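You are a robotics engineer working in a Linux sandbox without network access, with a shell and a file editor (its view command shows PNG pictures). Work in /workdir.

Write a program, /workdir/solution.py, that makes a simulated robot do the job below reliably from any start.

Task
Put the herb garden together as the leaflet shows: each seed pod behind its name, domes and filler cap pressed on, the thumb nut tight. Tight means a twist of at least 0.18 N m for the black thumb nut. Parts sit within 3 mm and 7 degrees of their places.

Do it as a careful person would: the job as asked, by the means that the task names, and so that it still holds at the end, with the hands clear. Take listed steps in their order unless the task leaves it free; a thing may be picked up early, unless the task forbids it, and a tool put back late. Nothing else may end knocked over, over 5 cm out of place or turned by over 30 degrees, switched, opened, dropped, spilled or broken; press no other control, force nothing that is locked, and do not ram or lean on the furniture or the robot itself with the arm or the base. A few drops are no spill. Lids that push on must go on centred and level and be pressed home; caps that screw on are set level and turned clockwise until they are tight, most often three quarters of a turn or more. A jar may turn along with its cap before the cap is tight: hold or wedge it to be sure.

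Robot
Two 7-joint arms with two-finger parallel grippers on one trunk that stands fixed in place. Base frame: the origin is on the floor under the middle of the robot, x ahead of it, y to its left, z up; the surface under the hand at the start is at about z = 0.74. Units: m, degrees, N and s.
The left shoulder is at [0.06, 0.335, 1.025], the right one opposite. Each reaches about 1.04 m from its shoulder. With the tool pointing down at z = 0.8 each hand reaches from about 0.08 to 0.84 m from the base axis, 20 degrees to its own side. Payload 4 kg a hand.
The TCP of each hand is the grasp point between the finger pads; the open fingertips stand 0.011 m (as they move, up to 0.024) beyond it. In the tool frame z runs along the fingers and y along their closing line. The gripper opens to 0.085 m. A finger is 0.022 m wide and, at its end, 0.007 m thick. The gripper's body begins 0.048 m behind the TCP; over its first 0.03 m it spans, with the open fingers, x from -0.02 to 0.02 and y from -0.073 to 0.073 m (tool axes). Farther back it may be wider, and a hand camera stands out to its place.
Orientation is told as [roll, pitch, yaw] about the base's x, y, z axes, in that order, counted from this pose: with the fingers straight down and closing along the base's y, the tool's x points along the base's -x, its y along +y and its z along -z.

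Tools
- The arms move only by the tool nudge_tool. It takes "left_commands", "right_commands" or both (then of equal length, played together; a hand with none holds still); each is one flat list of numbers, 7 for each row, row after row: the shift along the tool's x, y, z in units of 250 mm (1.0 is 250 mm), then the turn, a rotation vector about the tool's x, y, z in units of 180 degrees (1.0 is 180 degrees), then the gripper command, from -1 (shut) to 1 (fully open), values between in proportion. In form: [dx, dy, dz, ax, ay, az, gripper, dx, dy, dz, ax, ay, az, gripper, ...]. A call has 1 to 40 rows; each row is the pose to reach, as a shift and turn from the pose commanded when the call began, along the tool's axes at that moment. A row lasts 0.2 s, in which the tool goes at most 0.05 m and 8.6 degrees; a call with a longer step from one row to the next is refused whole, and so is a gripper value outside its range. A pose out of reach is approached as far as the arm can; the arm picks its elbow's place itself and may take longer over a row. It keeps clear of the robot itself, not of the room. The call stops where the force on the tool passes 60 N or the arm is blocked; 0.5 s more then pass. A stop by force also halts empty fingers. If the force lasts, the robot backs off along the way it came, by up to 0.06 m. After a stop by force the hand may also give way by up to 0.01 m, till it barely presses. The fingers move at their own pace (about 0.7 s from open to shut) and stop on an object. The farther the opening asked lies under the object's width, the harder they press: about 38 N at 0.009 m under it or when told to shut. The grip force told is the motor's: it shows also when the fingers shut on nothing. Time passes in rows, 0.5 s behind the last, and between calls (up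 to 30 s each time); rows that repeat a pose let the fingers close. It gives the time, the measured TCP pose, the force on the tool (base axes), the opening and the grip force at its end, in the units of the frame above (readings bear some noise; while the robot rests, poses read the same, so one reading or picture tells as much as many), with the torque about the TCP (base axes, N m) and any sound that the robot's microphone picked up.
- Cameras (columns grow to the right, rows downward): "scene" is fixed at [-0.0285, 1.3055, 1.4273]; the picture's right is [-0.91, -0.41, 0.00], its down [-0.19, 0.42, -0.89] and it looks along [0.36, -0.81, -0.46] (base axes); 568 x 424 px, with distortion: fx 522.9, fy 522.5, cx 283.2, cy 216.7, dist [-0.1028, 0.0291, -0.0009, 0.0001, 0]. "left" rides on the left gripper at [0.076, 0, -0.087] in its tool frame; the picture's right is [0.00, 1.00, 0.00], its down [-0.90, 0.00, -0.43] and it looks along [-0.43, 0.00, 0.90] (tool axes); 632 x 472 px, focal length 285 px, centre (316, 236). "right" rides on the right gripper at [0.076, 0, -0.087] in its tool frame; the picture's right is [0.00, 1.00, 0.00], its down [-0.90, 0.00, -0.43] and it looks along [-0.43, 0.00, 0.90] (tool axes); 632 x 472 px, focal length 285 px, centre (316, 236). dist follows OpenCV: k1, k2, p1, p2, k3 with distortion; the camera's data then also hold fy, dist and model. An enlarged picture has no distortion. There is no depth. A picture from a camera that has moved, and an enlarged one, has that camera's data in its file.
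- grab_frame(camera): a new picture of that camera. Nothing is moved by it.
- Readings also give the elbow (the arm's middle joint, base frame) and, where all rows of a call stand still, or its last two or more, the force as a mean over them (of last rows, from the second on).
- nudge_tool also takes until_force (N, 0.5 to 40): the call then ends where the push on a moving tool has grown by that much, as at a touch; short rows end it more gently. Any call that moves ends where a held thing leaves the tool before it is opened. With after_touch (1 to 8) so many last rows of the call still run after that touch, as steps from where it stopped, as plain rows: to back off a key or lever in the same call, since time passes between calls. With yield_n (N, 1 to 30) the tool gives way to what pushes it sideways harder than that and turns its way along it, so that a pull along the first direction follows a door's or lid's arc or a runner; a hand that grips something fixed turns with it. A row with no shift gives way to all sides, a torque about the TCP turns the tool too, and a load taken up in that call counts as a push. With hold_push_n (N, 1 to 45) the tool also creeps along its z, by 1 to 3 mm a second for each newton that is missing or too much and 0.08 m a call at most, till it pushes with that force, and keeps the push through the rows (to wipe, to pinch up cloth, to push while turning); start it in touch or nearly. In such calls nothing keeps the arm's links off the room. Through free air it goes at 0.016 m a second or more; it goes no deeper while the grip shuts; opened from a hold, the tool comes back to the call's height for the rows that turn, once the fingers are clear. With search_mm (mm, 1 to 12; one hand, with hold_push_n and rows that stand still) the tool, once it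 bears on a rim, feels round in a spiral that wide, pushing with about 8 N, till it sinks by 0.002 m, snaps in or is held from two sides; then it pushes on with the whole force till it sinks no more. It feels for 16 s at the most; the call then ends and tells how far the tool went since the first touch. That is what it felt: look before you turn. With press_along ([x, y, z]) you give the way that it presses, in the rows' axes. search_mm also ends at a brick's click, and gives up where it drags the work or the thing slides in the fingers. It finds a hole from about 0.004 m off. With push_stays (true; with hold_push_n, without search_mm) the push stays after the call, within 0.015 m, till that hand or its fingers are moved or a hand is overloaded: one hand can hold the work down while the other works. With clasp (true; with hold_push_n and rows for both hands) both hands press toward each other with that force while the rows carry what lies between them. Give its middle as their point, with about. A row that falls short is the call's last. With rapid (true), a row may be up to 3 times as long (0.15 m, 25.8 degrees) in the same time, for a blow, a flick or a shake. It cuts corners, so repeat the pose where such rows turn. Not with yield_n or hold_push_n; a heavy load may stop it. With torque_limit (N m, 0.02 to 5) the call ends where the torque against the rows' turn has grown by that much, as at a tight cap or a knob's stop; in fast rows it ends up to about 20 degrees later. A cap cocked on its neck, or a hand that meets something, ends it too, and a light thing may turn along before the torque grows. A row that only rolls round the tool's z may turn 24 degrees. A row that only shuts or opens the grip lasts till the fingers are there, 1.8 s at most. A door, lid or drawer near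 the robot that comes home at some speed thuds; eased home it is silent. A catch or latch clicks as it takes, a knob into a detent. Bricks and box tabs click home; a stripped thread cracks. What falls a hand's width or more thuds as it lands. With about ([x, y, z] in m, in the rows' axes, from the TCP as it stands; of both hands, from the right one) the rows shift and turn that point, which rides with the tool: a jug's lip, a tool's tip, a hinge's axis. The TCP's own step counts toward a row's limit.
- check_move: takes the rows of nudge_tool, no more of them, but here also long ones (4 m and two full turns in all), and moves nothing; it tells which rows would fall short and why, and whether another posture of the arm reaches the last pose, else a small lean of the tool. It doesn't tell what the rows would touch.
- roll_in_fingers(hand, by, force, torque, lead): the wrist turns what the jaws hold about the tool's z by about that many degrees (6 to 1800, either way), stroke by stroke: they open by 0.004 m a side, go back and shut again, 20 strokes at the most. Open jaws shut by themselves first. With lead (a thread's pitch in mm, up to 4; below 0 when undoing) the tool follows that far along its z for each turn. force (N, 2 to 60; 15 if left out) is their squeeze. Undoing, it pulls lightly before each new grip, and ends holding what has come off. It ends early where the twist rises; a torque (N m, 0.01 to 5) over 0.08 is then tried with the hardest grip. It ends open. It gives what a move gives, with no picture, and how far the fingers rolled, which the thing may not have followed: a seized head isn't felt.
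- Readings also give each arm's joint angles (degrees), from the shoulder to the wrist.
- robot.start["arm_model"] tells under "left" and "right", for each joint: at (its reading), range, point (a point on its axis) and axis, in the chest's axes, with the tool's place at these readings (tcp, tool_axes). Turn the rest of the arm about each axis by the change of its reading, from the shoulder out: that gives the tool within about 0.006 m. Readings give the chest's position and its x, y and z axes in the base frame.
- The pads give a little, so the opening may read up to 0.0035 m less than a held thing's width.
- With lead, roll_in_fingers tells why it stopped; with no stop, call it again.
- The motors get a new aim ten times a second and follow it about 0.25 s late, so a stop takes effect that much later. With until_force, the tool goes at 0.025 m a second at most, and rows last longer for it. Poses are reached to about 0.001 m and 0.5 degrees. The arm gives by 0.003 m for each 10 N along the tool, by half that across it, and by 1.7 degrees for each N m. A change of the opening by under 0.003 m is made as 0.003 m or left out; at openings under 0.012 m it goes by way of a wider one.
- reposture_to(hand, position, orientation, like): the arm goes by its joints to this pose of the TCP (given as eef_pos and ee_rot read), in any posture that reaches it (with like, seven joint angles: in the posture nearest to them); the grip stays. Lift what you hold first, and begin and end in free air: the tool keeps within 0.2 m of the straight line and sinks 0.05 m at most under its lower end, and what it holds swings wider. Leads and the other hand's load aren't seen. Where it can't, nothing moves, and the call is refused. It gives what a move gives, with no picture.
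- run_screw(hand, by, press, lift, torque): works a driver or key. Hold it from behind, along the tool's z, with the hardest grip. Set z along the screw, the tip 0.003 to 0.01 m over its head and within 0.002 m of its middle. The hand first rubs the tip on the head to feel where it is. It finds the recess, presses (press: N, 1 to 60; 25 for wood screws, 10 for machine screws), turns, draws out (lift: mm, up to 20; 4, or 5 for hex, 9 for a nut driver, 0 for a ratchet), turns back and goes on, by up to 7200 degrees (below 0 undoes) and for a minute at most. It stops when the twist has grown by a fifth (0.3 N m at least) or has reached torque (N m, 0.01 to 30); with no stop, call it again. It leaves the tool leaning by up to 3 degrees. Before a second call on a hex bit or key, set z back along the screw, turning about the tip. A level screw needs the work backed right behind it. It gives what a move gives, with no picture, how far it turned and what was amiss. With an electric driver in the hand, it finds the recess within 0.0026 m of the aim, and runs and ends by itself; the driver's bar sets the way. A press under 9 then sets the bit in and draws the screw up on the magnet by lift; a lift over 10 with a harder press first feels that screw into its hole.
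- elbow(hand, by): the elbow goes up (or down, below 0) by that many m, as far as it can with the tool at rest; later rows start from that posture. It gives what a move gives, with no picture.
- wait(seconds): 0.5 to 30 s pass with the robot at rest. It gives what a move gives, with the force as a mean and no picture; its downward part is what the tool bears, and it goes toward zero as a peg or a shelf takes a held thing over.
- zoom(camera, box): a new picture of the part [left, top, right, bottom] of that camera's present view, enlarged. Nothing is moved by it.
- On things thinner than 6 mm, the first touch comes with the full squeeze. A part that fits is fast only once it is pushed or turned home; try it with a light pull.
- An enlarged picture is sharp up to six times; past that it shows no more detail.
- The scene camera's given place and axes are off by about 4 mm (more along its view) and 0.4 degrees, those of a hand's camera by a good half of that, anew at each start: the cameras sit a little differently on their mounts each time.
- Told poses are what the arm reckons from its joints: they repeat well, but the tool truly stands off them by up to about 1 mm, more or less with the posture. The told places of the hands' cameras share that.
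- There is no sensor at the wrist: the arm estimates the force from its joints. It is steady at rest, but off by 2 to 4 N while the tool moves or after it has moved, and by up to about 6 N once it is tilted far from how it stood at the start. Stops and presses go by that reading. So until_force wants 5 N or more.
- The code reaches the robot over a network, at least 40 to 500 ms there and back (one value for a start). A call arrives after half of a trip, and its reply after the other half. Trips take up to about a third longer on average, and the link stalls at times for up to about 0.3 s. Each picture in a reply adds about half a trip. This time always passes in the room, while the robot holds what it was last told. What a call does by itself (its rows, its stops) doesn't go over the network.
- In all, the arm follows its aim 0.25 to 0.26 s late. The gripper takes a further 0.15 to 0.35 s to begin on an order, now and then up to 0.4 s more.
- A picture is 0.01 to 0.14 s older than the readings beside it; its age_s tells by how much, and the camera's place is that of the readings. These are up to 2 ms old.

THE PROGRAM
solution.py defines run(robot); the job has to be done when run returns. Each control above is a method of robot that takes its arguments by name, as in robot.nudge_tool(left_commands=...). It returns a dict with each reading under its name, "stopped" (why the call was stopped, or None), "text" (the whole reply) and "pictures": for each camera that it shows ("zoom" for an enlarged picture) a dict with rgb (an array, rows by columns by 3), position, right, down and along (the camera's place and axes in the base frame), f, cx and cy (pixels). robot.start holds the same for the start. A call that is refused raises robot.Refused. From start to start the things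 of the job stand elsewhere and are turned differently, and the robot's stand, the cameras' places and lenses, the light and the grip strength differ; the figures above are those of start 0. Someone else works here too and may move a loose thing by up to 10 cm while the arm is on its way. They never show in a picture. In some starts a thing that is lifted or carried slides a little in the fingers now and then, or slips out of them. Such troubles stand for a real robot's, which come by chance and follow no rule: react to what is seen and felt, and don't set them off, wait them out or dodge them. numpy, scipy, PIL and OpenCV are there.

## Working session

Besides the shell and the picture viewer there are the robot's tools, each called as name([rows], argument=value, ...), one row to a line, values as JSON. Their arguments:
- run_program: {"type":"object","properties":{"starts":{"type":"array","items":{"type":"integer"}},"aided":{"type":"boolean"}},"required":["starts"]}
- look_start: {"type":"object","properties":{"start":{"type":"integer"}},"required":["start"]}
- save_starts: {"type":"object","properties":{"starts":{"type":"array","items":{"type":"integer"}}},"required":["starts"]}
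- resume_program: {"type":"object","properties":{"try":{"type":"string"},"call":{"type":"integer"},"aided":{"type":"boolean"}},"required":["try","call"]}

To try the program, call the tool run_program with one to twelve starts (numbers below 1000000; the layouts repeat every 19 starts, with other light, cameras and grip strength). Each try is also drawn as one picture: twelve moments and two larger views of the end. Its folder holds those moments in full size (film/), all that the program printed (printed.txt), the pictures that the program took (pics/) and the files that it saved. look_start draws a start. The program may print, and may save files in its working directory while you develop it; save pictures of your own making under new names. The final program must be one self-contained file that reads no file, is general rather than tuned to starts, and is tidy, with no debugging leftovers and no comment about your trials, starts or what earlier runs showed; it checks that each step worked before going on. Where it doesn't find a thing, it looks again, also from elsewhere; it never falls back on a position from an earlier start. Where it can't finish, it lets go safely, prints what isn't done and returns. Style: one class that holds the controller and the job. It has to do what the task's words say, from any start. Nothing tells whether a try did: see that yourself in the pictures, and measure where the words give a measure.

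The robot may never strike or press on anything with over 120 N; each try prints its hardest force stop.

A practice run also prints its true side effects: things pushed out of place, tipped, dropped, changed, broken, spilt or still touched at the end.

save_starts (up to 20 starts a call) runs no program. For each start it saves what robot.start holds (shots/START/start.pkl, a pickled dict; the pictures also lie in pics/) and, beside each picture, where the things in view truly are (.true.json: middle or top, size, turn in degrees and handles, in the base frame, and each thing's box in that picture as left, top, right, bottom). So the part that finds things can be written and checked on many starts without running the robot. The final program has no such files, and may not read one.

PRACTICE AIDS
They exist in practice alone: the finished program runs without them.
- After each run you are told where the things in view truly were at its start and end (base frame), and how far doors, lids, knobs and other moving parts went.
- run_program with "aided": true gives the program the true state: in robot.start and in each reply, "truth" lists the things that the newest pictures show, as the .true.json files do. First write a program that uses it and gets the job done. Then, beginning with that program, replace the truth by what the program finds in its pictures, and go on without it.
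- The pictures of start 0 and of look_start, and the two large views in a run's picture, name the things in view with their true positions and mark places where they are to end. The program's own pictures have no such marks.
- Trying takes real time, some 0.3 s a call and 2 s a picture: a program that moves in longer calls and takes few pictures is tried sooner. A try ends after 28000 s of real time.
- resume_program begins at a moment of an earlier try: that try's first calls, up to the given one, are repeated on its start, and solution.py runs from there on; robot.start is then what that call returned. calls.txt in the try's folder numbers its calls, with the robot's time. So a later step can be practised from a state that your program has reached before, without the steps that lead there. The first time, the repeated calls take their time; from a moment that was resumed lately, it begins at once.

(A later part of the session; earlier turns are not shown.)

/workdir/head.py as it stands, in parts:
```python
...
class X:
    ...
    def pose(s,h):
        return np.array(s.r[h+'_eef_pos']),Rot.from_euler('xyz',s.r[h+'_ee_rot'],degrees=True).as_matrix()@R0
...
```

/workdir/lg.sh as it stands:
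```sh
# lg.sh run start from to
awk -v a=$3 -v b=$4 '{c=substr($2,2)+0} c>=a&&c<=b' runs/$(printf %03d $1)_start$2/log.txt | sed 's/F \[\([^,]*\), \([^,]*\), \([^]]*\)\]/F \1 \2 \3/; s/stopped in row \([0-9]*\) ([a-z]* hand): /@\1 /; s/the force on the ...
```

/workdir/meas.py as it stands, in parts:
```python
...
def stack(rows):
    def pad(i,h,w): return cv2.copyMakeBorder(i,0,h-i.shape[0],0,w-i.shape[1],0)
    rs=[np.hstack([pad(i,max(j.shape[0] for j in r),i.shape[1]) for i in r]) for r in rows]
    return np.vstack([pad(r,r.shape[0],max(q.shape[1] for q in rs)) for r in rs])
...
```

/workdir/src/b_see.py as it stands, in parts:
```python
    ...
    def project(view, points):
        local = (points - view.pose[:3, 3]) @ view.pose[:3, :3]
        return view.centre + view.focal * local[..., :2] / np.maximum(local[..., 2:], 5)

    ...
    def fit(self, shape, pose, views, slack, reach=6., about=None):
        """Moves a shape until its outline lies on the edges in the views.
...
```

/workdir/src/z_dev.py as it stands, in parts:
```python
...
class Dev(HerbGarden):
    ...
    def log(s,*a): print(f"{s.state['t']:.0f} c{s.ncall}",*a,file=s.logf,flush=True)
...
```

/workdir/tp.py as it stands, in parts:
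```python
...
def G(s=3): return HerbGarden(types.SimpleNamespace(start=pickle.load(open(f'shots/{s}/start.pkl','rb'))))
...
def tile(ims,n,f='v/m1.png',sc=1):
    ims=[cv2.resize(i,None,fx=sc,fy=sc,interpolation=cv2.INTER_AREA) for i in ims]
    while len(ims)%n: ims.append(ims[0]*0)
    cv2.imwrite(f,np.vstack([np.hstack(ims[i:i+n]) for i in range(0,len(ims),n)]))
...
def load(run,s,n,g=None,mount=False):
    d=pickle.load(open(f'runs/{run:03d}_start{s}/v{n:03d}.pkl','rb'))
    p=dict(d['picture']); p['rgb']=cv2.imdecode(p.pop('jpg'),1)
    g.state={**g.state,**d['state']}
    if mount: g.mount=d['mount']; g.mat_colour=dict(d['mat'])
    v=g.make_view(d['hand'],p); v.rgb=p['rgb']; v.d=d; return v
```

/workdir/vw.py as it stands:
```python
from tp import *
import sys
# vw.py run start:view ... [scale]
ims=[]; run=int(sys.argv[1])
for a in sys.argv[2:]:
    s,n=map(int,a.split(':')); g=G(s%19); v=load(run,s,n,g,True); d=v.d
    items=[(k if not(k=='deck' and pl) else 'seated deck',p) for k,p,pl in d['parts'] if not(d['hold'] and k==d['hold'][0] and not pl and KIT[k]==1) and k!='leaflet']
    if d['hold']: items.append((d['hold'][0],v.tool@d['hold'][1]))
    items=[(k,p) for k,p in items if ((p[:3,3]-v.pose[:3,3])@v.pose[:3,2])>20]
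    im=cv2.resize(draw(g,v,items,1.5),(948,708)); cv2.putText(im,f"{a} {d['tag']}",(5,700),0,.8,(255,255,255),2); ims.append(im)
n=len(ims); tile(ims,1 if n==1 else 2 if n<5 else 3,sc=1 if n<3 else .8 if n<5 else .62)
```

run_program(starts=[30,34,20,37], aided=true)

```text
start 30: the program ran to its end; ended at 439 s after 234 calls; force stops 0; side effects: none; picture: runs/016_start30/film.png
truly, at the start (base frame, m): herb trough middle [0.506, -0.083, 0.776], turned -93.0 degrees; grey planter deck middle [0.332, -0.072, 0.755], turned -92.0 degrees; net basket middle [0.316, -0.345, 0.768], turned 28.0 degrees; green basil pod middle [0.401, -0.375, 0.767], turned -67.0 degrees; net basket middle [0.47, -0.307, 0.768], turned -123.0 degrees; purple chive pod middle [0.383, -0.311, 0.767], turned 164.0 degrees; net basket middle [0.688, -0.092, 0.768], turned -62.0 degrees; yellow dill pod middle [0.711, -0.404, 0.767], turned 33.0 degrees; net basket middle [0.691, -0.253, 0.768], turned 105.0 degrees; red thyme pod middle [0.306, -0.41, 0.767], turned 8.0 degrees; orange dipstick middle [0.447, 0.228, 0.775], turned -19.0 degrees; lamp post middle [0.57, 0.145, 0.836], turned -90.0 degrees; white lamp hood middle [0.368, 0.373, 0.75], turned 9.0 degrees; clear dome middle [0.349, -0.577, 0.758], turned -92.0 degrees; clear dome middle [0.385, -0.446, 0.758], turned 4.0 degrees; clear dome middle [0.487, -0.498, 0.758], turned -90.0 degrees
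truly, at the end (base frame, m): herb trough middle [0.496, -0.077, 0.776], turned -93.0 degrees; grey planter deck middle [0.477, -0.075, 0.819], turned -93.0 degrees; net basket middle [0.316, -0.345, 0.768], turned 28.0 degrees; green basil pod middle [0.401, -0.375, 0.767], turned -67.0 degrees; net basket middle [0.47, -0.307, 0.768], turned -123.0 degrees; purple chive pod middle [0.383, -0.311, 0.767], turned 164.0 degrees; net basket middle [0.688, -0.092, 0.768], turned -62.0 degrees; yellow dill pod middle [0.711, -0.404, 0.767], turned 33.0 degrees; net basket middle [0.691, -0.253, 0.768], turned 105.0 degrees; red thyme pod middle [0.306, -0.41, 0.767], turned 8.0 degrees; orange dipstick middle [0.447, 0.228, 0.775], turned -19.0 degrees; lamp post middle [0.554, -0.08, 0.861], turned -93.0 degrees; white lamp hood middle [0.507, -0.076, 0.929], turned -95.0 degrees; clear dome middle [0.349, -0.577, 0.758], turned -92.0 degrees; clear dome middle [0.385, -0.446, 0.758], turned 4.0 degrees; clear dome middle [0.487, -0.498, 0.758], turned -90.0 degrees
The herb garden is put together.

start 34: the program ran to its end; ended at 477 s after 236 calls; force stops 0; side effects: none; picture: runs/016_start34/film.png
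truly, at the start (base frame, m): herb trough middle [0.61, -0.018, 0.776], turned -91.0 degrees; grey planter deck middle [0.421, -0.061, 0.755], turned -88.0 degrees; net basket middle [0.423, -0.295, 0.768], turned -72.0 degrees; green basil pod middle [0.568, -0.334, 0.767], turned -80.0 degrees; net basket middle [0.532, -0.539, 0.768], turned 32.0 degrees; purple chive pod middle [0.518, -0.297, 0.767], turned -97.0 degrees; net basket middle [0.644, -0.277, 0.768], turned -170.0 degrees; yellow dill pod middle [0.668, -0.383, 0.767], turned 25.0 degrees; net basket middle [0.833, -0.347, 0.768], turned -141.0 degrees; red thyme pod middle [0.575, -0.265, 0.767], turned -82.0 degrees; orange dipstick middle [0.722, 0.047, 0.775], turned 13.0 degrees; lamp post middle [0.67, 0.195, 0.836], turned -90.0 degrees; white lamp hood middle [0.512, 0.362, 0.75], turned -176.0 degrees; clear dome middle [0.407, -0.44, 0.758], turned -83.0 degrees; clear dome middle [0.517, -0.414, 0.758], turned -87.0 degrees; clear dome middle [0.593, -0.443, 0.758], turned -81.0 degrees
truly, at the end (base frame, m): herb trough middle [0.571, -0.056, 0.776], turned -91.0 degrees; grey planter deck middle [0.552, -0.057, 0.819], turned -90.0 degrees; net basket middle [0.423, -0.295, 0.768], turned -72.0 degrees; green basil pod middle [0.568, -0.334, 0.767], turned -80.0 degrees; net basket middle [0.532, -0.539, 0.768], turned 32.0 degrees; purple chive pod middle [0.518, -0.297, 0.767], turned -97.0 degrees; net basket middle [0.644, -0.277, 0.768], turned -170.0 degrees; yellow dill pod middle [0.668, -0.383, 0.767], turned 25.0 degrees; net basket middle [0.833, -0.347, 0.768], turned -141.0 degrees; red thyme pod middle [0.575, -0.265, 0.767], turned -82.0 degrees; orange dipstick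 middle [0.722, 0.047, 0.775], turned 13.0 degrees; lamp post middle [0.63, -0.056, 0.861], turned -91.0 degrees; white lamp hood middle [0.582, -0.055, 0.929], turned -92.0 degrees; clear dome middle [0.407, -0.44, 0.758], turned -83.0 degrees; clear dome middle [0.517, -0.414, 0.758], turned -87.0 degrees; clear dome middle [0.593, -0.443, 0.758], turned -81.0 degrees
Trying again, as the deck was not seen well enough to calibrate on.
The herb garden is put together.

start 20: the program ran to its end; ended at 425 s after 224 calls; force stops 0; side effects: none; picture: runs/016_start20/film.png
truly, at the start (base frame, m): herb trough middle [0.679, 0.087, 0.776], turned 101.0 degrees; grey planter deck middle [0.443, 0.103, 0.755], turned -79.0 degrees; net basket middle [0.407, -0.395, 0.768], turned -133.0 degrees; green basil pod middle [0.501, -0.119, 0.767], turned -121.0 degrees; net basket middle [0.581, -0.168, 0.768], turned 86.0 degrees; purple chive pod middle [0.54, -0.233, 0.767], turned -106.0 degrees; net basket middle [0.387, -0.13, 0.768], turned -160.0 degrees; yellow dill pod middle [0.605, -0.244, 0.767], turned -117.0 degrees; net basket middle [0.769, -0.181, 0.768], turned 32.0 degrees; red thyme pod middle [0.455, -0.214, 0.767], turned 149.0 degrees; orange dipstick middle [0.38, 0.358, 0.775], turned 119.0 degrees; lamp post middle [0.67, 0.345, 0.836], turned -90.0 degrees; white lamp hood middle [0.623, 0.526, 0.75], turned -8.0 degrees; clear dome middle [0.41, -0.302, 0.758], turned -90.0 degrees; clear dome middle [0.497, -0.344, 0.758], turned -140.0 degrees; clear dome middle [0.593, -0.317, 0.758], turned -103.0 degrees
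truly, at the end (base frame, m): herb trough middle [0.558, 0.039, 0.776], turned 101.0 degrees; grey planter deck middle [0.576, 0.042, 0.819], turned 101.0 degrees; net basket middle [0.407, -0.395, 0.768], turned -133.0 degrees; green basil pod middle [0.501, -0.119, 0.767], turned -121.0 degrees; net basket middle [0.581, -0.168, 0.768], turned 86.0 degrees; purple chive pod middle [0.54, -0.233, 0.767], turned -106.0 degrees; net basket middle [0.387, -0.13, 0.768], turned -160.0 degrees; yellow dill pod middle [0.605, -0.244, 0.767], turned -117.0 degrees; net basket middle [0.769, -0.181, 0.768], turned 32.0 degrees; red thyme pod middle [0.455, -0.214, 0.767], turned 149.0 degrees; orange dipstick middle [0.38, 0.358, 0.775], turned 119.0 degrees; lamp post middle [0.5, 0.027, 0.861], turned -169.0 degrees; white lamp hood middle [0.548, 0.035, 0.929], turned 99.0 degrees; clear dome middle [0.41, -0.302, 0.758], turned -90.0 degrees; clear dome middle [0.497, -0.344, 0.758], turned -140.0 degrees; clear dome middle [0.593, -0.317, 0.758], turned -103.0 degrees
The herb garden is put together.

start 37: the program ran to its end; ended at 431 s after 234 calls; force stops 0; side effects: none; picture: runs/016_start37/film.png
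truly, at the start (base frame, m): herb trough middle [0.678, -0.027, 0.776], turned 7.0 degrees; grey planter deck middle [0.422, -0.021, 0.755], turned 92.0 degrees; net basket middle [0.394, -0.507, 0.768], turned -56.0 degrees; green basil pod middle [0.665, -0.219, 0.767], turned -177.0 degrees; net basket middle [0.491, -0.251, 0.768], turned 74.0 degrees; purple chive pod middle [0.39, -0.264, 0.767], turned -74.0 degrees; net basket middle [0.593, -0.203, 0.768], turned 168.0 degrees; yellow dill pod middle [0.811, -0.188, 0.767], turned -66.0 degrees; net basket middle [0.72, -0.509, 0.768], turned 55.0 degrees; red thyme pod middle [0.569, -0.318, 0.767], turned -96.0 degrees; orange dipstick middle [0.583, 0.119, 0.775], turned 64.0 degrees; lamp post middle [0.67, 0.245, 0.836], turned -90.0 degrees; white lamp hood middle [0.625, 0.446, 0.75], turned 13.0 degrees; clear dome middle [0.4, -0.347, 0.758], turned -82.0 degrees; clear dome middle [0.473, -0.464, 0.758], turned -99.0 degrees; clear dome middle [0.592, -0.458, 0.758], turned -58.0 degrees
truly, at the end (base frame, m): herb trough middle [0.553, -0.046, 0.776], turned 6.0 degrees; grey planter deck middle [0.555, -0.065, 0.819], turned 6.0 degrees; net basket middle [0.394, -0.507, 0.768], turned -56.0 degrees; green basil pod middle [0.665, -0.219, 0.767], turned -177.0 degrees; net basket middle [0.491, -0.251, 0.768], turned 74.0 degrees; purple chive pod middle [0.39, -0.264, 0.767], turned -74.0 degrees; net basket middle [0.593, -0.203, 0.768], turned 168.0 degrees; yellow dill pod middle [0.811, -0.188, 0.767], turned -66.0 degrees; net basket middle [0.72, -0.509, 0.768], turned 55.0 degrees; red thyme pod middle [0.569, -0.318, 0.767], turned -96.0 degrees; orange dipstick middle [0.583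, 0.119, 0.775], turned 64.0 degrees; lamp post middle [0.547, 0.012, 0.861], turned -84.0 degrees; white lamp hood middle [0.551, -0.035, 0.929], turned 5.0 degrees; clear dome middle [0.4, -0.347, 0.758], turned -82.0 degrees; clear dome middle [0.473, -0.464, 0.758], turned -99.0 degrees; clear dome middle [0.592, -0.458, 0.758], turned -58.0 degrees
The herb garden is put together.
```

```bash
cd /workdir; for s in 30 34 20 37; do echo == $s; grep -E "SPY|askew|resists|is_seated|locate_base|RAISED|calib| X " runs/016_start$s/log.txt | sed -E 's/ \([0-9]+s\)//; s/\[[-0-9.]+, [-0-9.]+, [0-9.]+, [-0-9.]+, [-0-9.]+, [-0-9.]+\],//; s/trough\[[^]]*\] y[-0-9.]* t[0-9]*//; s/post\[[^]]*\]/post/; s/\.0 t/ t/g' | tr -d "'" | cut -d' ' -f2- | cut -c1-130; done
```

```text
== 30
c28 calib 1.2
c36 calib 2.4
c45 locate_base (trough, (0.99, 156, 0),  err[1.6, -0.2, -0.0] yaw-93 tilt0)
c52 locate_base (trough, (1.0, 155, 0),  err[1.8, 0.7, -0.0] yaw-93 tilt0)
c61 is_seated (deck, True, [0.96, 1.0, 1.53], err[1.0, 0.6, -0.0] yaw-93 tilt0)
c69 locate_base (deck, (0.96, 283, 0),  err[0.7, 0.6, -0.0] yaw-93 tilt0)
c77 is_seated (cap, True, [1.0, 1.65, 0.91], )
c86 locate_base (trough, (0.9, 152, 0),  err[0.6, 0.8, -0.0] yaw-93 tilt0)
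c92 is_seated (post, True, [0.98, 0.61, 0.0], err[0.5, 0.6, 0.5] yaw-93 tilt0)
c102 locate_base (post, (1.0, 127, 4),  err[0.4, 0.7, 0.5] yaw-93 tilt0)
c108 is_seated (hood, True, [0.78, 4.23, 0.54], err[3.5, 0.0, 2.0] yaw-93 tilt4)
c118 locate_base (hood, (1.0, 49, 0),  err[1.0, -0.1, 2.0] yaw-93 tilt4)
c150 SPY  post y-93 t2 hood[507, -74, 928] y-94 t4
c153 resists False
c158 SPY  post y-93 t2 hood[507, -73, 929] y-96 t2
c161 resists False
c166 SPY  post y-95 t1 hood[508, -75, 929] y-98 t1
c169 resists True
c170 SPY  post y-93 t1 hood[507, -75, 929] y-96 t1
c171 SPY  post y-93 t1 hood[507, -75, 929] y-96 t1
c174 resists True
c175 SPY  post y-93 t1 hood[507, -74, 929] y-97 t1
c177 is_seated (nut, True, [1.0, 0.84, 0.88], )
c179 askew -3.3 0.675 0.8810810810810811 163
c180 SPY  post y-93 t1 hood[507, -74, 929] y-97 t1
c187 askew -2.3 0.6882591093117408 0.9243243243243243 171
c188 SPY  post y-93 t1 hood[507, -77, 929] y-95 t1
c195 askew -2.1 0.6693548387096774 0.8648648648648649 160
c196 SPY  post y-93 t1 hood[507, -77, 929] y-95 t1
c203 askew -1.8 0.6653225806451613 0.9130434782608695 168
c204 SPY  post y-93 t2 hood[507, -78, 929] y-95 t2
c214 SPY  post y-93 t1 hood[507, -78, 929] y-95 t1
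c217 SPY  post y-95 t1 hood[508, -75, 929] y-97 t1
c219 SPY  post y-96 t1 hood[508, -74, 929] y-97 t1
c221 SPY  post y-96 t1 hood[508, -74, 929] y-97 t1
c223 SPY  post y-96 t0 hood[509, -74, 930] y-98 t0
c225 SPY  post y-96 t0 hood[509, -74, 930] y-98 t0
c227 SPY  post y-97 t0 hood[510, -74, 930] y-98 t0
c229 SPY  post y-97 t0 hood[510, -74, 930] y-98 t0
c231 SPY  post y-97 t0 hood[510, -73, 930] y-98 t0
== 34
c25 survey RAISED Setback(the deck was not seen well enough to calibrate on)
c52 calib 1.3
c60 calib 1.0
c69 locate_base (trough, (0.97, 151, 0),  err[-0.5, -0.8, 0.0] yaw-91 tilt0)
c78 is_seated (deck, True, [0.96, 1.0, 1.42], err[-0.9, -0.8, 0.0] yaw-90 tilt0)
c86 locate_base (deck, (0.93, 331, 0),  err[-1.1, -0.6, 0.0] yaw-90 tilt0)
c94 is_seated (cap, True, [0.98, 2.25, 0.91], )
c103 locate_base (trough, (1.0, 199, 0),  err[-0.3, 0.0, 0.0] yaw-90 tilt0)
c109 is_seated (post, True, [0.93, 0.95, 0.0], err[-1.3, 0.5, 0.5] yaw-90 tilt0)
c118 locate_base (post, (1.0, 125, 4),  err[-0.9, 0.9, 0.5] yaw-90 tilt0)
c124 is_seated (hood, True, [0.83, 4.97, 0.54], err[3.1, 0.4, 1.0] yaw-90 tilt4)
c135 locate_base (hood, (1.0, 49, 0),  err[-0.8, -0.4, 1.3] yaw-90 tilt4)
c165 SPY  post y-91 t1 hood[582, -56, 928] y-91 t3
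c168 resists False
c173 SPY  post y-91 t1 hood[583, -54, 929] y-93 t1
c176 resists False
c181 SPY  post y-92 t1 hood[583, -53, 929] y-96 t1
c184 resists True
c185 SPY  post y-91 t1 hood[582, -53, 929] y-94 t1
c186 SPY  post y-91 t1 hood[582, -53, 929] y-94 t1
c189 resists True
c190 SPY  post y-91 t1 hood[582, -54, 929] y-94 t1
c192 is_seated (nut, True, [1.0, 1.15, 0.91], )
c194 askew -3.6 0.6791666666666667 0.9508196721311475 174
c195 SPY  post y-91 t1 hood[582, -54, 929] y-94 t1
c202 askew -1.7 0.6518218623481782 0.9171270718232044 166
c203 SPY  post y-91 t1 hood[582, -57, 929] y-92 t1
c210 askew -1.0 0.6234817813765182 0.8674033149171271 157
c211 SPY  post y-91 t2 hood[582, -58, 929] y-91 t2
c216 SPY  post y-91 t2 hood[582, -58, 929] y-91 t2
c219 SPY  post y-93 t1 hood[583, -54, 929] y-94 t1
c221 SPY  post y-93 t1 hood[584, -53, 929] y-94 t1
c223 SPY  post y-93 t0 hood[584, -53, 930] y-94 t0
c225 SPY  post y-94 t0 hood[584, -53, 930] y-95 t0
c227 SPY  post y-94 t0 hood[585, -53, 930] y-95 t0
c229 SPY  post y-94 t0 hood[584, -53, 930] y-95 t0
c231 SPY  post y-94 t0 hood[584, -53, 930] y-95 t0
c233 SPY  post y-94 t0 hood[585, -53, 930] y-95 t0
== 20
c27 calib 2.1
c35 calib 0.7
c45 locate_base (trough, (1.0, 86, 0),  err[0.6, 0.0, 0.0] yaw101 tilt0)
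c54 is_seated (deck, True, [1.0, 1.0, 1.12], err[0.6, 0.2, 0.0] yaw101 tilt0)
c63 locate_base (deck, (0.99, 334, 0),  err[0.9, -0.1, 0.0] yaw101 tilt0)
c71 is_seated (cap, True, [1.0, 1.28, 0.91], )
c79 locate_base (trough, (1.0, 152, 0),  err[0.0, 0.1, 0.0] yaw101 tilt0)
c85 is_seated (post, True, [0.96, 0.32, 0.0], err[0.2, 0.3, 0.5] yaw-169 tilt0)
c95 locate_base (post, (1.0, 125, 4),  err[-0.2, -0.4, 0.5] yaw-169 tilt0)
c101 is_seated (hood, True, [0.9, 5.99, 0.55], err[-3.1, -1.3, 2.0] yaw101 tilt4)
c110 locate_base (hood, (1.0, 59, 0),  err[1.0, -0.0, 1.7] yaw101 tilt4)
c140 SPY  post y-169 t1 hood[548, 36, 929] y101 t3
c143 resists False
c148 SPY  post y-169 t1 hood[548, 35, 929] y99 t2
c151 resists False
c156 SPY  post y-171 t1 hood[546, 31, 930] y96 t1
c159 resists True
c160 SPY  post y-169 t1 hood[548, 34, 929] y98 t1
c161 SPY  post y-169 t1 hood[548, 34, 929] y98 t1
c164 resists True
c165 SPY  post y-169 t1 hood[548, 34, 929] y98 t1
c167 is_seated (nut, True, [0.98, 1.18, 0.54], )
c169 askew -3.3 0.7408906882591093 1.0 179
c170 SPY  post y-169 t1 hood[548, 34, 929] y98 t1
c177 askew -3.1 0.728744939271255 0.864406779661017 153
c178 SPY  post y-169 t1 hood[547, 35, 929] y98 t1
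c185 askew -2.8 0.7479674796747967 0.9162011173184358 164
c186 SPY  post y-169 t1 hood[547, 36, 929] y99 t1
c193 askew -2.7 0.7673469387755102 0.861878453038674 156
c194 SPY  post y-169 t1 hood[547, 36, 929] y99 t1
c204 SPY  post y-169 t1 hood[547, 36, 929] y99 t1
c207 SPY  post y-171 t1 hood[547, 32, 929] y96 t1
c209 SPY  post y-171 t1 hood[547, 32, 929] y96 t1
c211 SPY  post y-171 t0 hood[546, 32, 930] y96 t0
c213 SPY  post y-172 t0 hood[546, 32, 930] y96 t0
c215 SPY  post y-172 t0 hood[545, 32, 930] y96 t0
c217 SPY  post y-172 t0 hood[545, 32, 930] y95 t0
c219 SPY  post y-172 t0 hood[545, 32, 930] y95 t0
c221 SPY  post y-172 t0 hood[545, 32, 930] y95 t0
== 37
c28 calib 0.7
c36 calib 0.8
c45 locate_base (trough, (1.0, 80, 0),  err[1.3, 0.2, 0.0] yaw7 tilt0)
c53 is_seated (deck, True, [0.99, 1.0, 1.35], err[1.6, 0.1, 0.0] yaw6 tilt0)
c62 locate_base (deck, (0.98, 257, 0),  err[0.6, -0.4, 0.0] yaw6 tilt0)
c76 is_seated (cap, True, [1.0, 1.63, 0.91], )
c85 locate_base (trough, (0.99, 150, 0),  err[0.7, 0.7, 0.0] yaw6 tilt0)
c92 is_seated (post, True, [0.93, 1.38, 0.0], err[-0.0, 0.4, 0.5] yaw-84 tilt0)
c102 locate_base (post, (1.0, 126, 4),  err[-0.2, 0.0, 0.5] yaw-84 tilt0)
c108 is_seated (hood, True, [0.71, 5.78, 0.43], err[-0.9, 3.3, -1.0] yaw6 tilt5)
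c117 locate_base (hood, (1.0, 59, 0),  err[-0.3, -0.5, 1.1] yaw6 tilt5)
c147 SPY  post y-84 t1 hood[552, -36, 928] y6 t4
c150 resists False
c155 SPY  post y-84 t1 hood[550, -36, 929] y4 t2
c158 resists False
c163 SPY  post y-86 t1 hood[550, -34, 930] y1 t1
c166 resists True
c167 SPY  post y-84 t1 hood[551, -35, 929] y3 t1
c168 SPY  post y-84 t1 hood[551, -35, 929] y3 t1
c171 resists True
c172 SPY  post y-84 t1 hood[549, -35, 929] y3 t1
c174 is_seated (nut, True, [1.0, 2.43, 0.86], )
c178 askew -3.3 0.7125506072874493 0.9222222222222223 166
c179 SPY  post y-84 t1 hood[549, -35, 929] y3 t1
c186 askew -2.7 0.6721991701244814 0.8715083798882681 156
c187 SPY  post y-84 t1 hood[551, -35, 929] y4 t1
c194 askew -2.3 0.6829268292682927 0.9385474860335196 168
c195 SPY  post y-84 t1 hood[552, -35, 929] y4 t1
c202 askew -2.0 0.6653225806451613 0.9269662921348315 165
c203 SPY  post y-84 t1 hood[553, -35, 929] y4 t1
c214 SPY  post y-84 t1 hood[553, -35, 929] y5 t1
c217 SPY  post y-86 t1 hood[549, -35, 929] y3 t1
c219 SPY  post y-86 t1 hood[549, -34, 929] y2 t1
c221 SPY  post y-87 t1 hood[549, -34, 930] y2 t1
c223 SPY  post y-87 t0 hood[548, -33, 930] y2 t0
c225 SPY  post y-87 t0 hood[548, -33, 930] y1 t0
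c227 SPY  post y-87 t0 hood[548, -33, 930] y1 t0
c229 SPY  post y-87 t0 hood[548, -33, 930] y1 t0
c231 SPY  post y-87 t0 hood[548, -33, 930] y1 t0
```

```bash
cd /workdir && cat > t21.py <<'E'
from tp import *
import sys
s=int(sys.argv[1]); L=[l.split() for l in open(f'runs/016_start{s}/log.txt')]
ns=[int(L[i-1][3]) for i,l in enumerate(L) if l[2:3]==['SPY']]; g=G(s%19); ims=[]
for n in ns[2:14]:
    v=load(16,s,n,g,True); im=(255*(v.rgb[:,:,::-1]/255)**.5).astype(np.uint8).copy(); cv2.putText(im,str(n),(5,30),0,1,(0,255,255),2); ims.append(im)
print([t['name'] for t in v.d['state']['truth']]); print(ns)
tile(ims,4,sc=.55)
E
python t21.py 34; sh lg.sh 16 34 181 236 | grep -E '^c[0-9]+ +\.' | head -5; grep -E "^[0-9]+ c(18[2-9]|19[6-9]|20[0-9]|21[6-9]|22[0-9]|23[0-3]) +\. " runs/016_start34/log.txt | sed -E 's/.* (c[0-9]+) +\. [lr] ([0-9]+) .*\] \[[^]]*, ([^],]*)\] F.*Tz (\S+) g (\S+) (\S+).*/\1:\3:T\4:\6/' | tr '\n' ' '
```

```text
['herb trough', 'grey planter deck', 'net basket', 'green basil pod', 'net basket', 'purple chive pod', 'net basket', 'yellow dill pod', 'net basket', 'red thyme pod', 'orange dipstick', 'lamp post', 'white lamp hood', 'clear dome', 'clear dome', 'clear dome']
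[49, 50, 51, 52, 53, 54, 57, 59, 61, 62, 63, 64, 65, 66, 67, 68, 69, 70]
c182   . r 1  628.1 -57.3 968.9 -0.2 0.0 96.5 F -0.4 2.2 0.6 g 29.6 41.9  
c183   . r 5  629.4 -56.2 968.9 -0.4 0.2 77.5 F 3.9 2.2 0.8 g 29.6 39.4  
c184   . r 1  629.8 -56.1 968.8 -0.3 0.3 78.1 F 0.1 1.3 -0.8 g 42.0 0.1  
c187   . r 1  629.7 -56.0 969.0 -0.3 0.3 78.1 F -0.4 1.4 -0.8 g 29.6 43.5  
c188   . r 5  629.5 -57.5 969.2 -0.4 -0.1 57.8 F 3.3 -0.8 0.7 g 29.3 43.6  
c182:96.5:T0.17:41.9 c183:77.5:T0.54:39.4 c184:78.1:T0.11:0.1 c187:78.1:T0.06:43.5 c188:57.8:T0.62:43.6 c189:56.3:T0.11:0.1 c196:175.6:T0.21:0.1 c197:176.1:T0.2:0.0 c198:176.1:T0.16:44.0 c199:180.0:T-0.05:43.7 c200:-179.5:T-0.01:0.0 c201:179.7:T-0.03:0.0 c204:177.6:T0.09:0.0 c205:177.6:T0.24:0.0 c206:177.6:T0.19:43.8 c207:179.8:T-0.18:43.6 c208:-179.7:T0.07:0.0 c209:179.4:T-0.03:0.1 c217:179.4:T0.28:43.8 c218:176.5:T0.36:43.7 c220:173.8:T0.42:43.7 c222:170.8:T0.34:43.8 c224:167.9:T0.55:43.4 c226:165.1:T0.44:43.9 c228:161.9:T0.44:43.7 c230:159.0:T0.49:43.5 c232:156.0:T0.4:43.6 
```

View /workdir/v/m1.png

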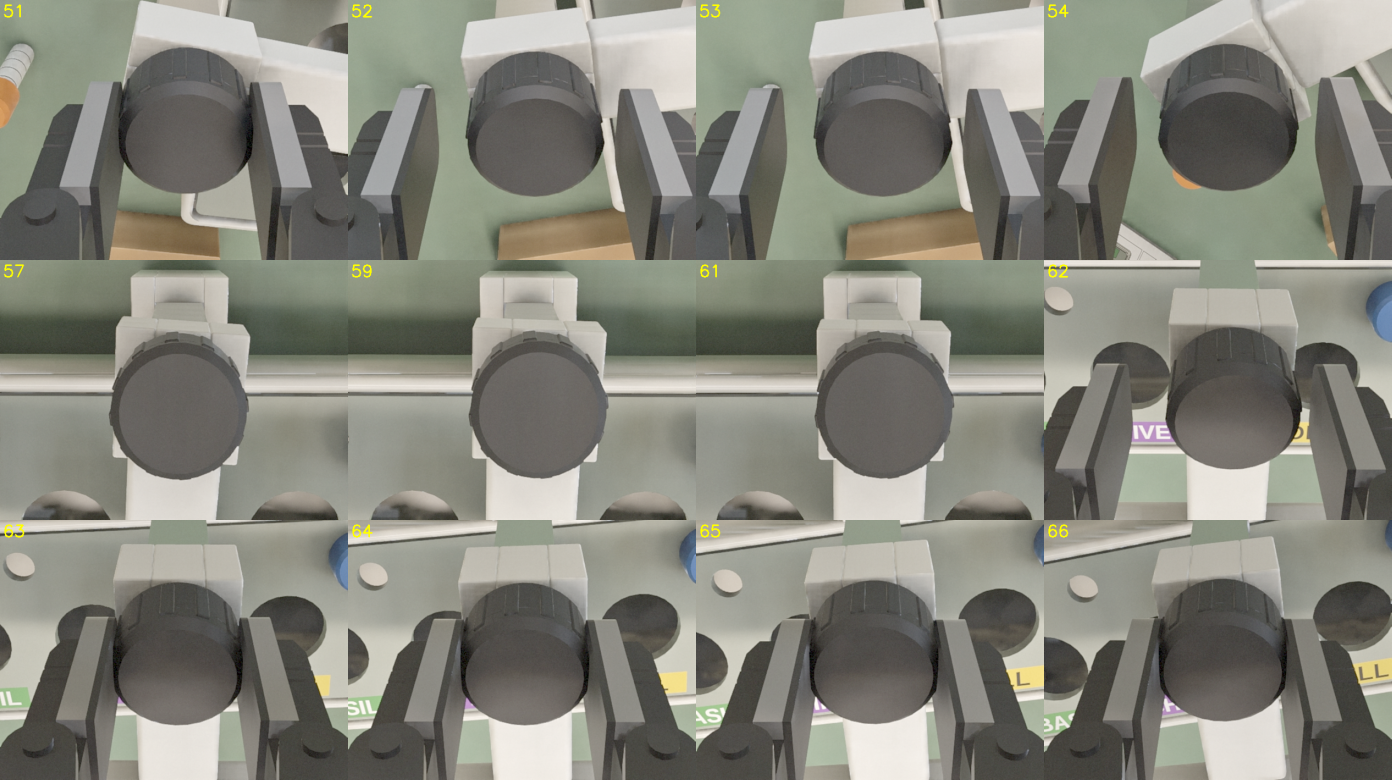

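```bash
cd /workdir && cat > t22.py <<'E'
from tp import *
import sys
run=int(sys.argv[1]); rows=[]
for s in map(int,sys.argv[2:]):
    L=[l.split() for l in open(f'runs/{run:03d}_start{s}/log.txt')]; g=G(s%19)
    ns=[int(L[i-1][3]) for i,l in enumerate(L) if l[2:3]==['SPY'] and L[i-1][5]=='straighten']; S=[]
    for n in ns:
        v=load(run,s,n,g,True); P=[p for q,p,pl in v.d['parts'] if q=='nut'][0]
        r=g.fit(g.shapes['nut'],P,[v],(3,3,.1,0,0,0),5); a=np.radians(np.arange(0,360,.25))
        eye=v.pose[:3,3]-r.pose[:3,3]
        pts=np.stack([np.stack([R*np.cos(a),R*np.sin(a),0*a+z],-1) for R,z in [(15.2,z) for z in np.arange(3,15,1.)]+[(R,15) for R in np.arange(14.4,16,.2)]])+r.pose[:3,3]
        im=cv2.remap(v.rgb.mean(2).astype(np.float32),g.project(v,pts).astype(np.float32),None,cv2.INTER_CUBIC)
        im=np.log(im+5); im=im-cv2.GaussianBlur(im,(0,0),12,sigmaY=.1); S.append(im)
        rows.append(cv2.resize(np.uint8(np.clip(128+im*500,0,255)),(1440,50)))
    rows.append(np.zeros((12,1440),np.uint8))
    print(s,ns,[max(np.arange(-28,29),key=lambda k:(np.roll(S[0],k,1)*x)[12:].sum())/4 for x in S[1:]])
cv2.imwrite('v/m1.png',np.vstack(rows))
E
python t22.py 16 34 30 20 37
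```

```text
Traceback (most recent call last):
  File "/workdir/t22.py", line 6, in <module>
    ns=[int(L[i-1][3]) for i,l in enumerate(L) if l[2:3]==['SPY'] and L[i-1][5]=='straighten']; S=[]
                                                                      ~~~~~~^^^
IndexError: list index out of range
```

View /workdir/v/m1.png

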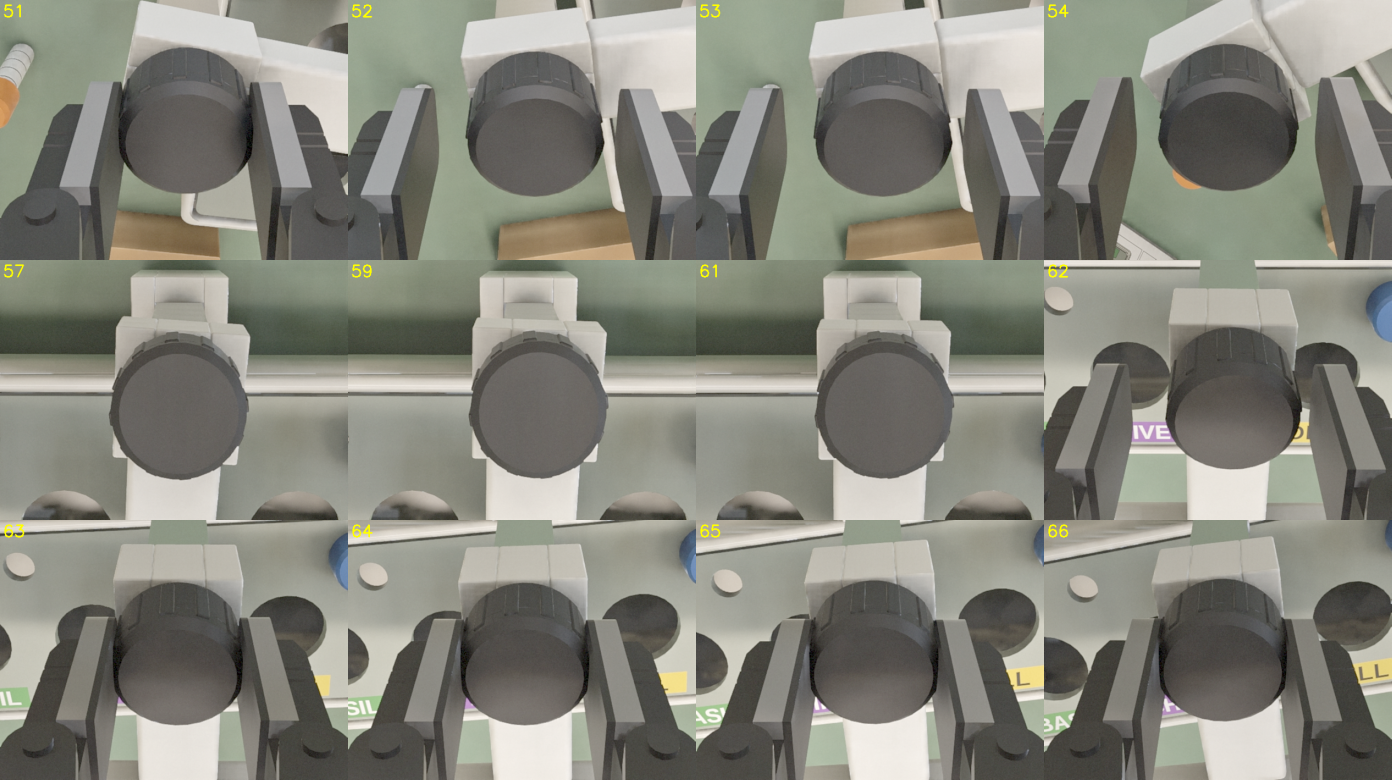

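```bash
cd /workdir && sed -i "s/L\[i-1\]\[5\]=='straighten'/L[i-1][5:]==['straighten']/" t22.py && python t22.py 16 34 30 20 37
```

```text
34 [57, 59, 61] [np.float64(1.75), np.float64(2.25)]
30 [46, 48, 50, 52] [np.float64(1.0), np.float64(1.0), np.float64(1.25)]
20 [45, 47, 49, 51] [np.float64(0.25), np.float64(0.5), np.float64(0.5)]
37 [45, 47, 49, 51] [np.float64(-7.0), np.float64(-7.0), np.float64(-7.0)]/workdir/t22.py:13: RuntimeWarning: invalid value encountered in log
  im=np.log(im+5); im=im-cv2.GaussianBlur(im,(0,0),12,sigmaY=.1); S.append(im)
/workdir/t22.py:14: RuntimeWarning: invalid value encountered in cast
  rows.append(cv2.resize(np.uint8(np.clip(128+im*500,0,255)),(1440,50)))
```

```bash
cd /workdir && sed -e "s/L\[i-1\]\[5:\]==\['straighten'\]/L[i-1][5:]==[]/; s/im=np.log(im+5)/im=np.log(np.maximum(im,0)+5)/; s/(np.roll(S\[0\],k,1)\*x)\[12:\].sum())\/4 for x in S\[1:\]/(np.roll(y,k,1)*x*M)[:12].sum()).item()\/4 for y,x in zip(S,S[1:])/" t22.py > t23.py && sed -i "s/    rows.append(np.zeros/    M=np.cos(a-np.arctan2(eye[1],eye[0]))>.6; rows.append(np.zeros/; s/S.append(im)/S.append(im); im=np.roll(im,720-int(np.degrees(np.arctan2(*v.pose[1::-1,3]-P[1::-1,3]))*4) if len(S)==1 and (K:=720-int(np.degrees(np.arctan2(eye[1],eye[0]))*4)) else K,1)[:12,440:1000]/; s/(1440,50)/(1440,22)/" t23.py && python t23.py 16 34 30 20 37
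```

```text
34 [62, 63, 64, 65, 66, 67, 68, 69, 70] [-2.25, -0.75, -1.0, -2.0, -2.5, -1.75, -2.25, -0.75]
30 [53, 54, 55, 56, 57, 58, 59, 60, 61] [-2.0, -0.5, 0.0, -0.5, -0.5, -0.25, -0.5, -1.75]
20 [52, 53, 54, 55, 56, 57, 58, 59, 60] [-2.0, 0.0, -0.25, 0.0, -0.75, 0.0, -0.25, -0.25]
37 [52, 53, 54, 55, 56, 57, 58, 59, 60] [-2.0, -0.5, -0.75, -0.5, 0.5, -1.5, -0.75, 0.5]
```

View /workdir/v/m1.png

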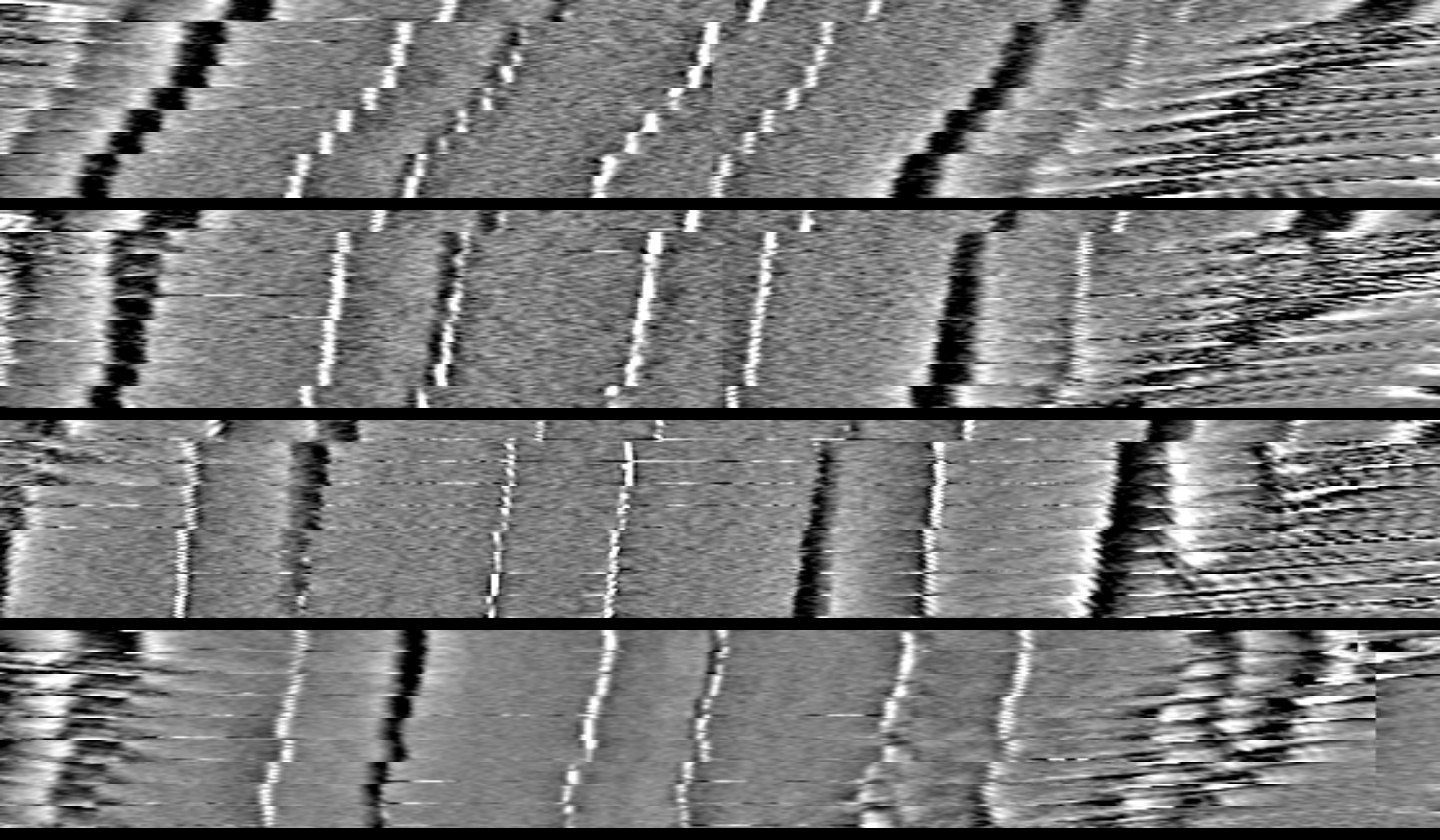

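```bash
cd /workdir && sh lg.sh 16 34 17 26 150; python vw.py 16 34:10 34:11 34:12 30:14; sh lg.sh 16 30 29 36 150
```

```text
c17 view 7 left survey
c18   . l 9  590.8 450.4 1100.7 -0.3 20.1 -168.1 F -0.8 -0.2 -2.1 g 85.1 0.1  
c19 view 8 left survey
c20   . l 5  419.5 499.3 1099.9 0.3 0.1 -155.4 F -1.0 -1.1 -1.5 g 85.1 0.1  
c21 view 9 left survey
c22   . l 15  394.5 -62.5 1032.6 -0.2 -0.1 -179.8 F 0.3 1.6 0.8 g 85.1 0.0  
c23 view 10 left survey
c24   . l 5  367.3 -62.5 843.1 -0.2 -0.1 -179.8 F 0.2 1.1 -2.4 g 85.1 0.0  
c25 view 11 left survey
c25 survey RAISED Setback(the deck was not seen well enough to calibrate on)
c26 view 12 left survey
c29   . l 16  398.1 520.1 1071.0 -0.1 -0.1 118.7 F 0.8 -0.8 1.2 g 85.1 0.1  
c30   . r 12  306.2 -73.8 1033.1 -0.2 0.2 179.9 F 0.8 1.0 -3.2 g 85.1 0.1  
c31 view 13 right survey
c32   . r 5  279.9 -73.1 843.8 0.1 0.0 180.0 F 0.9 -0.7 -1.0 g 85.1 0.0  
c33 view 14 right survey
c34   . r 21  368.0 -72.6 842.2 -0.3 0.1 -28.9 F 0.1 0.7 -0.9 g 85.1 0.1  
c35   . r 4  385.1 -72.8 842.4 0.0 0.5 0.1 F 0.0 1.2 -0.6 g 85.1 0.1  
c36 view 15 right survey
c36 calib 2.4
c36 survey ((deck 332.6 -71.7 740.0 0.0 0.0 -91.4) (trough 488.1 -82.4 740.0 -0.0 0.0 -93.0) (leaflet 692.9 182.8 740.0 0.0 0.0 -81.2) (hood 368.1 372
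c36 plan_pick (deck (right 270 0 30 2.1))
```

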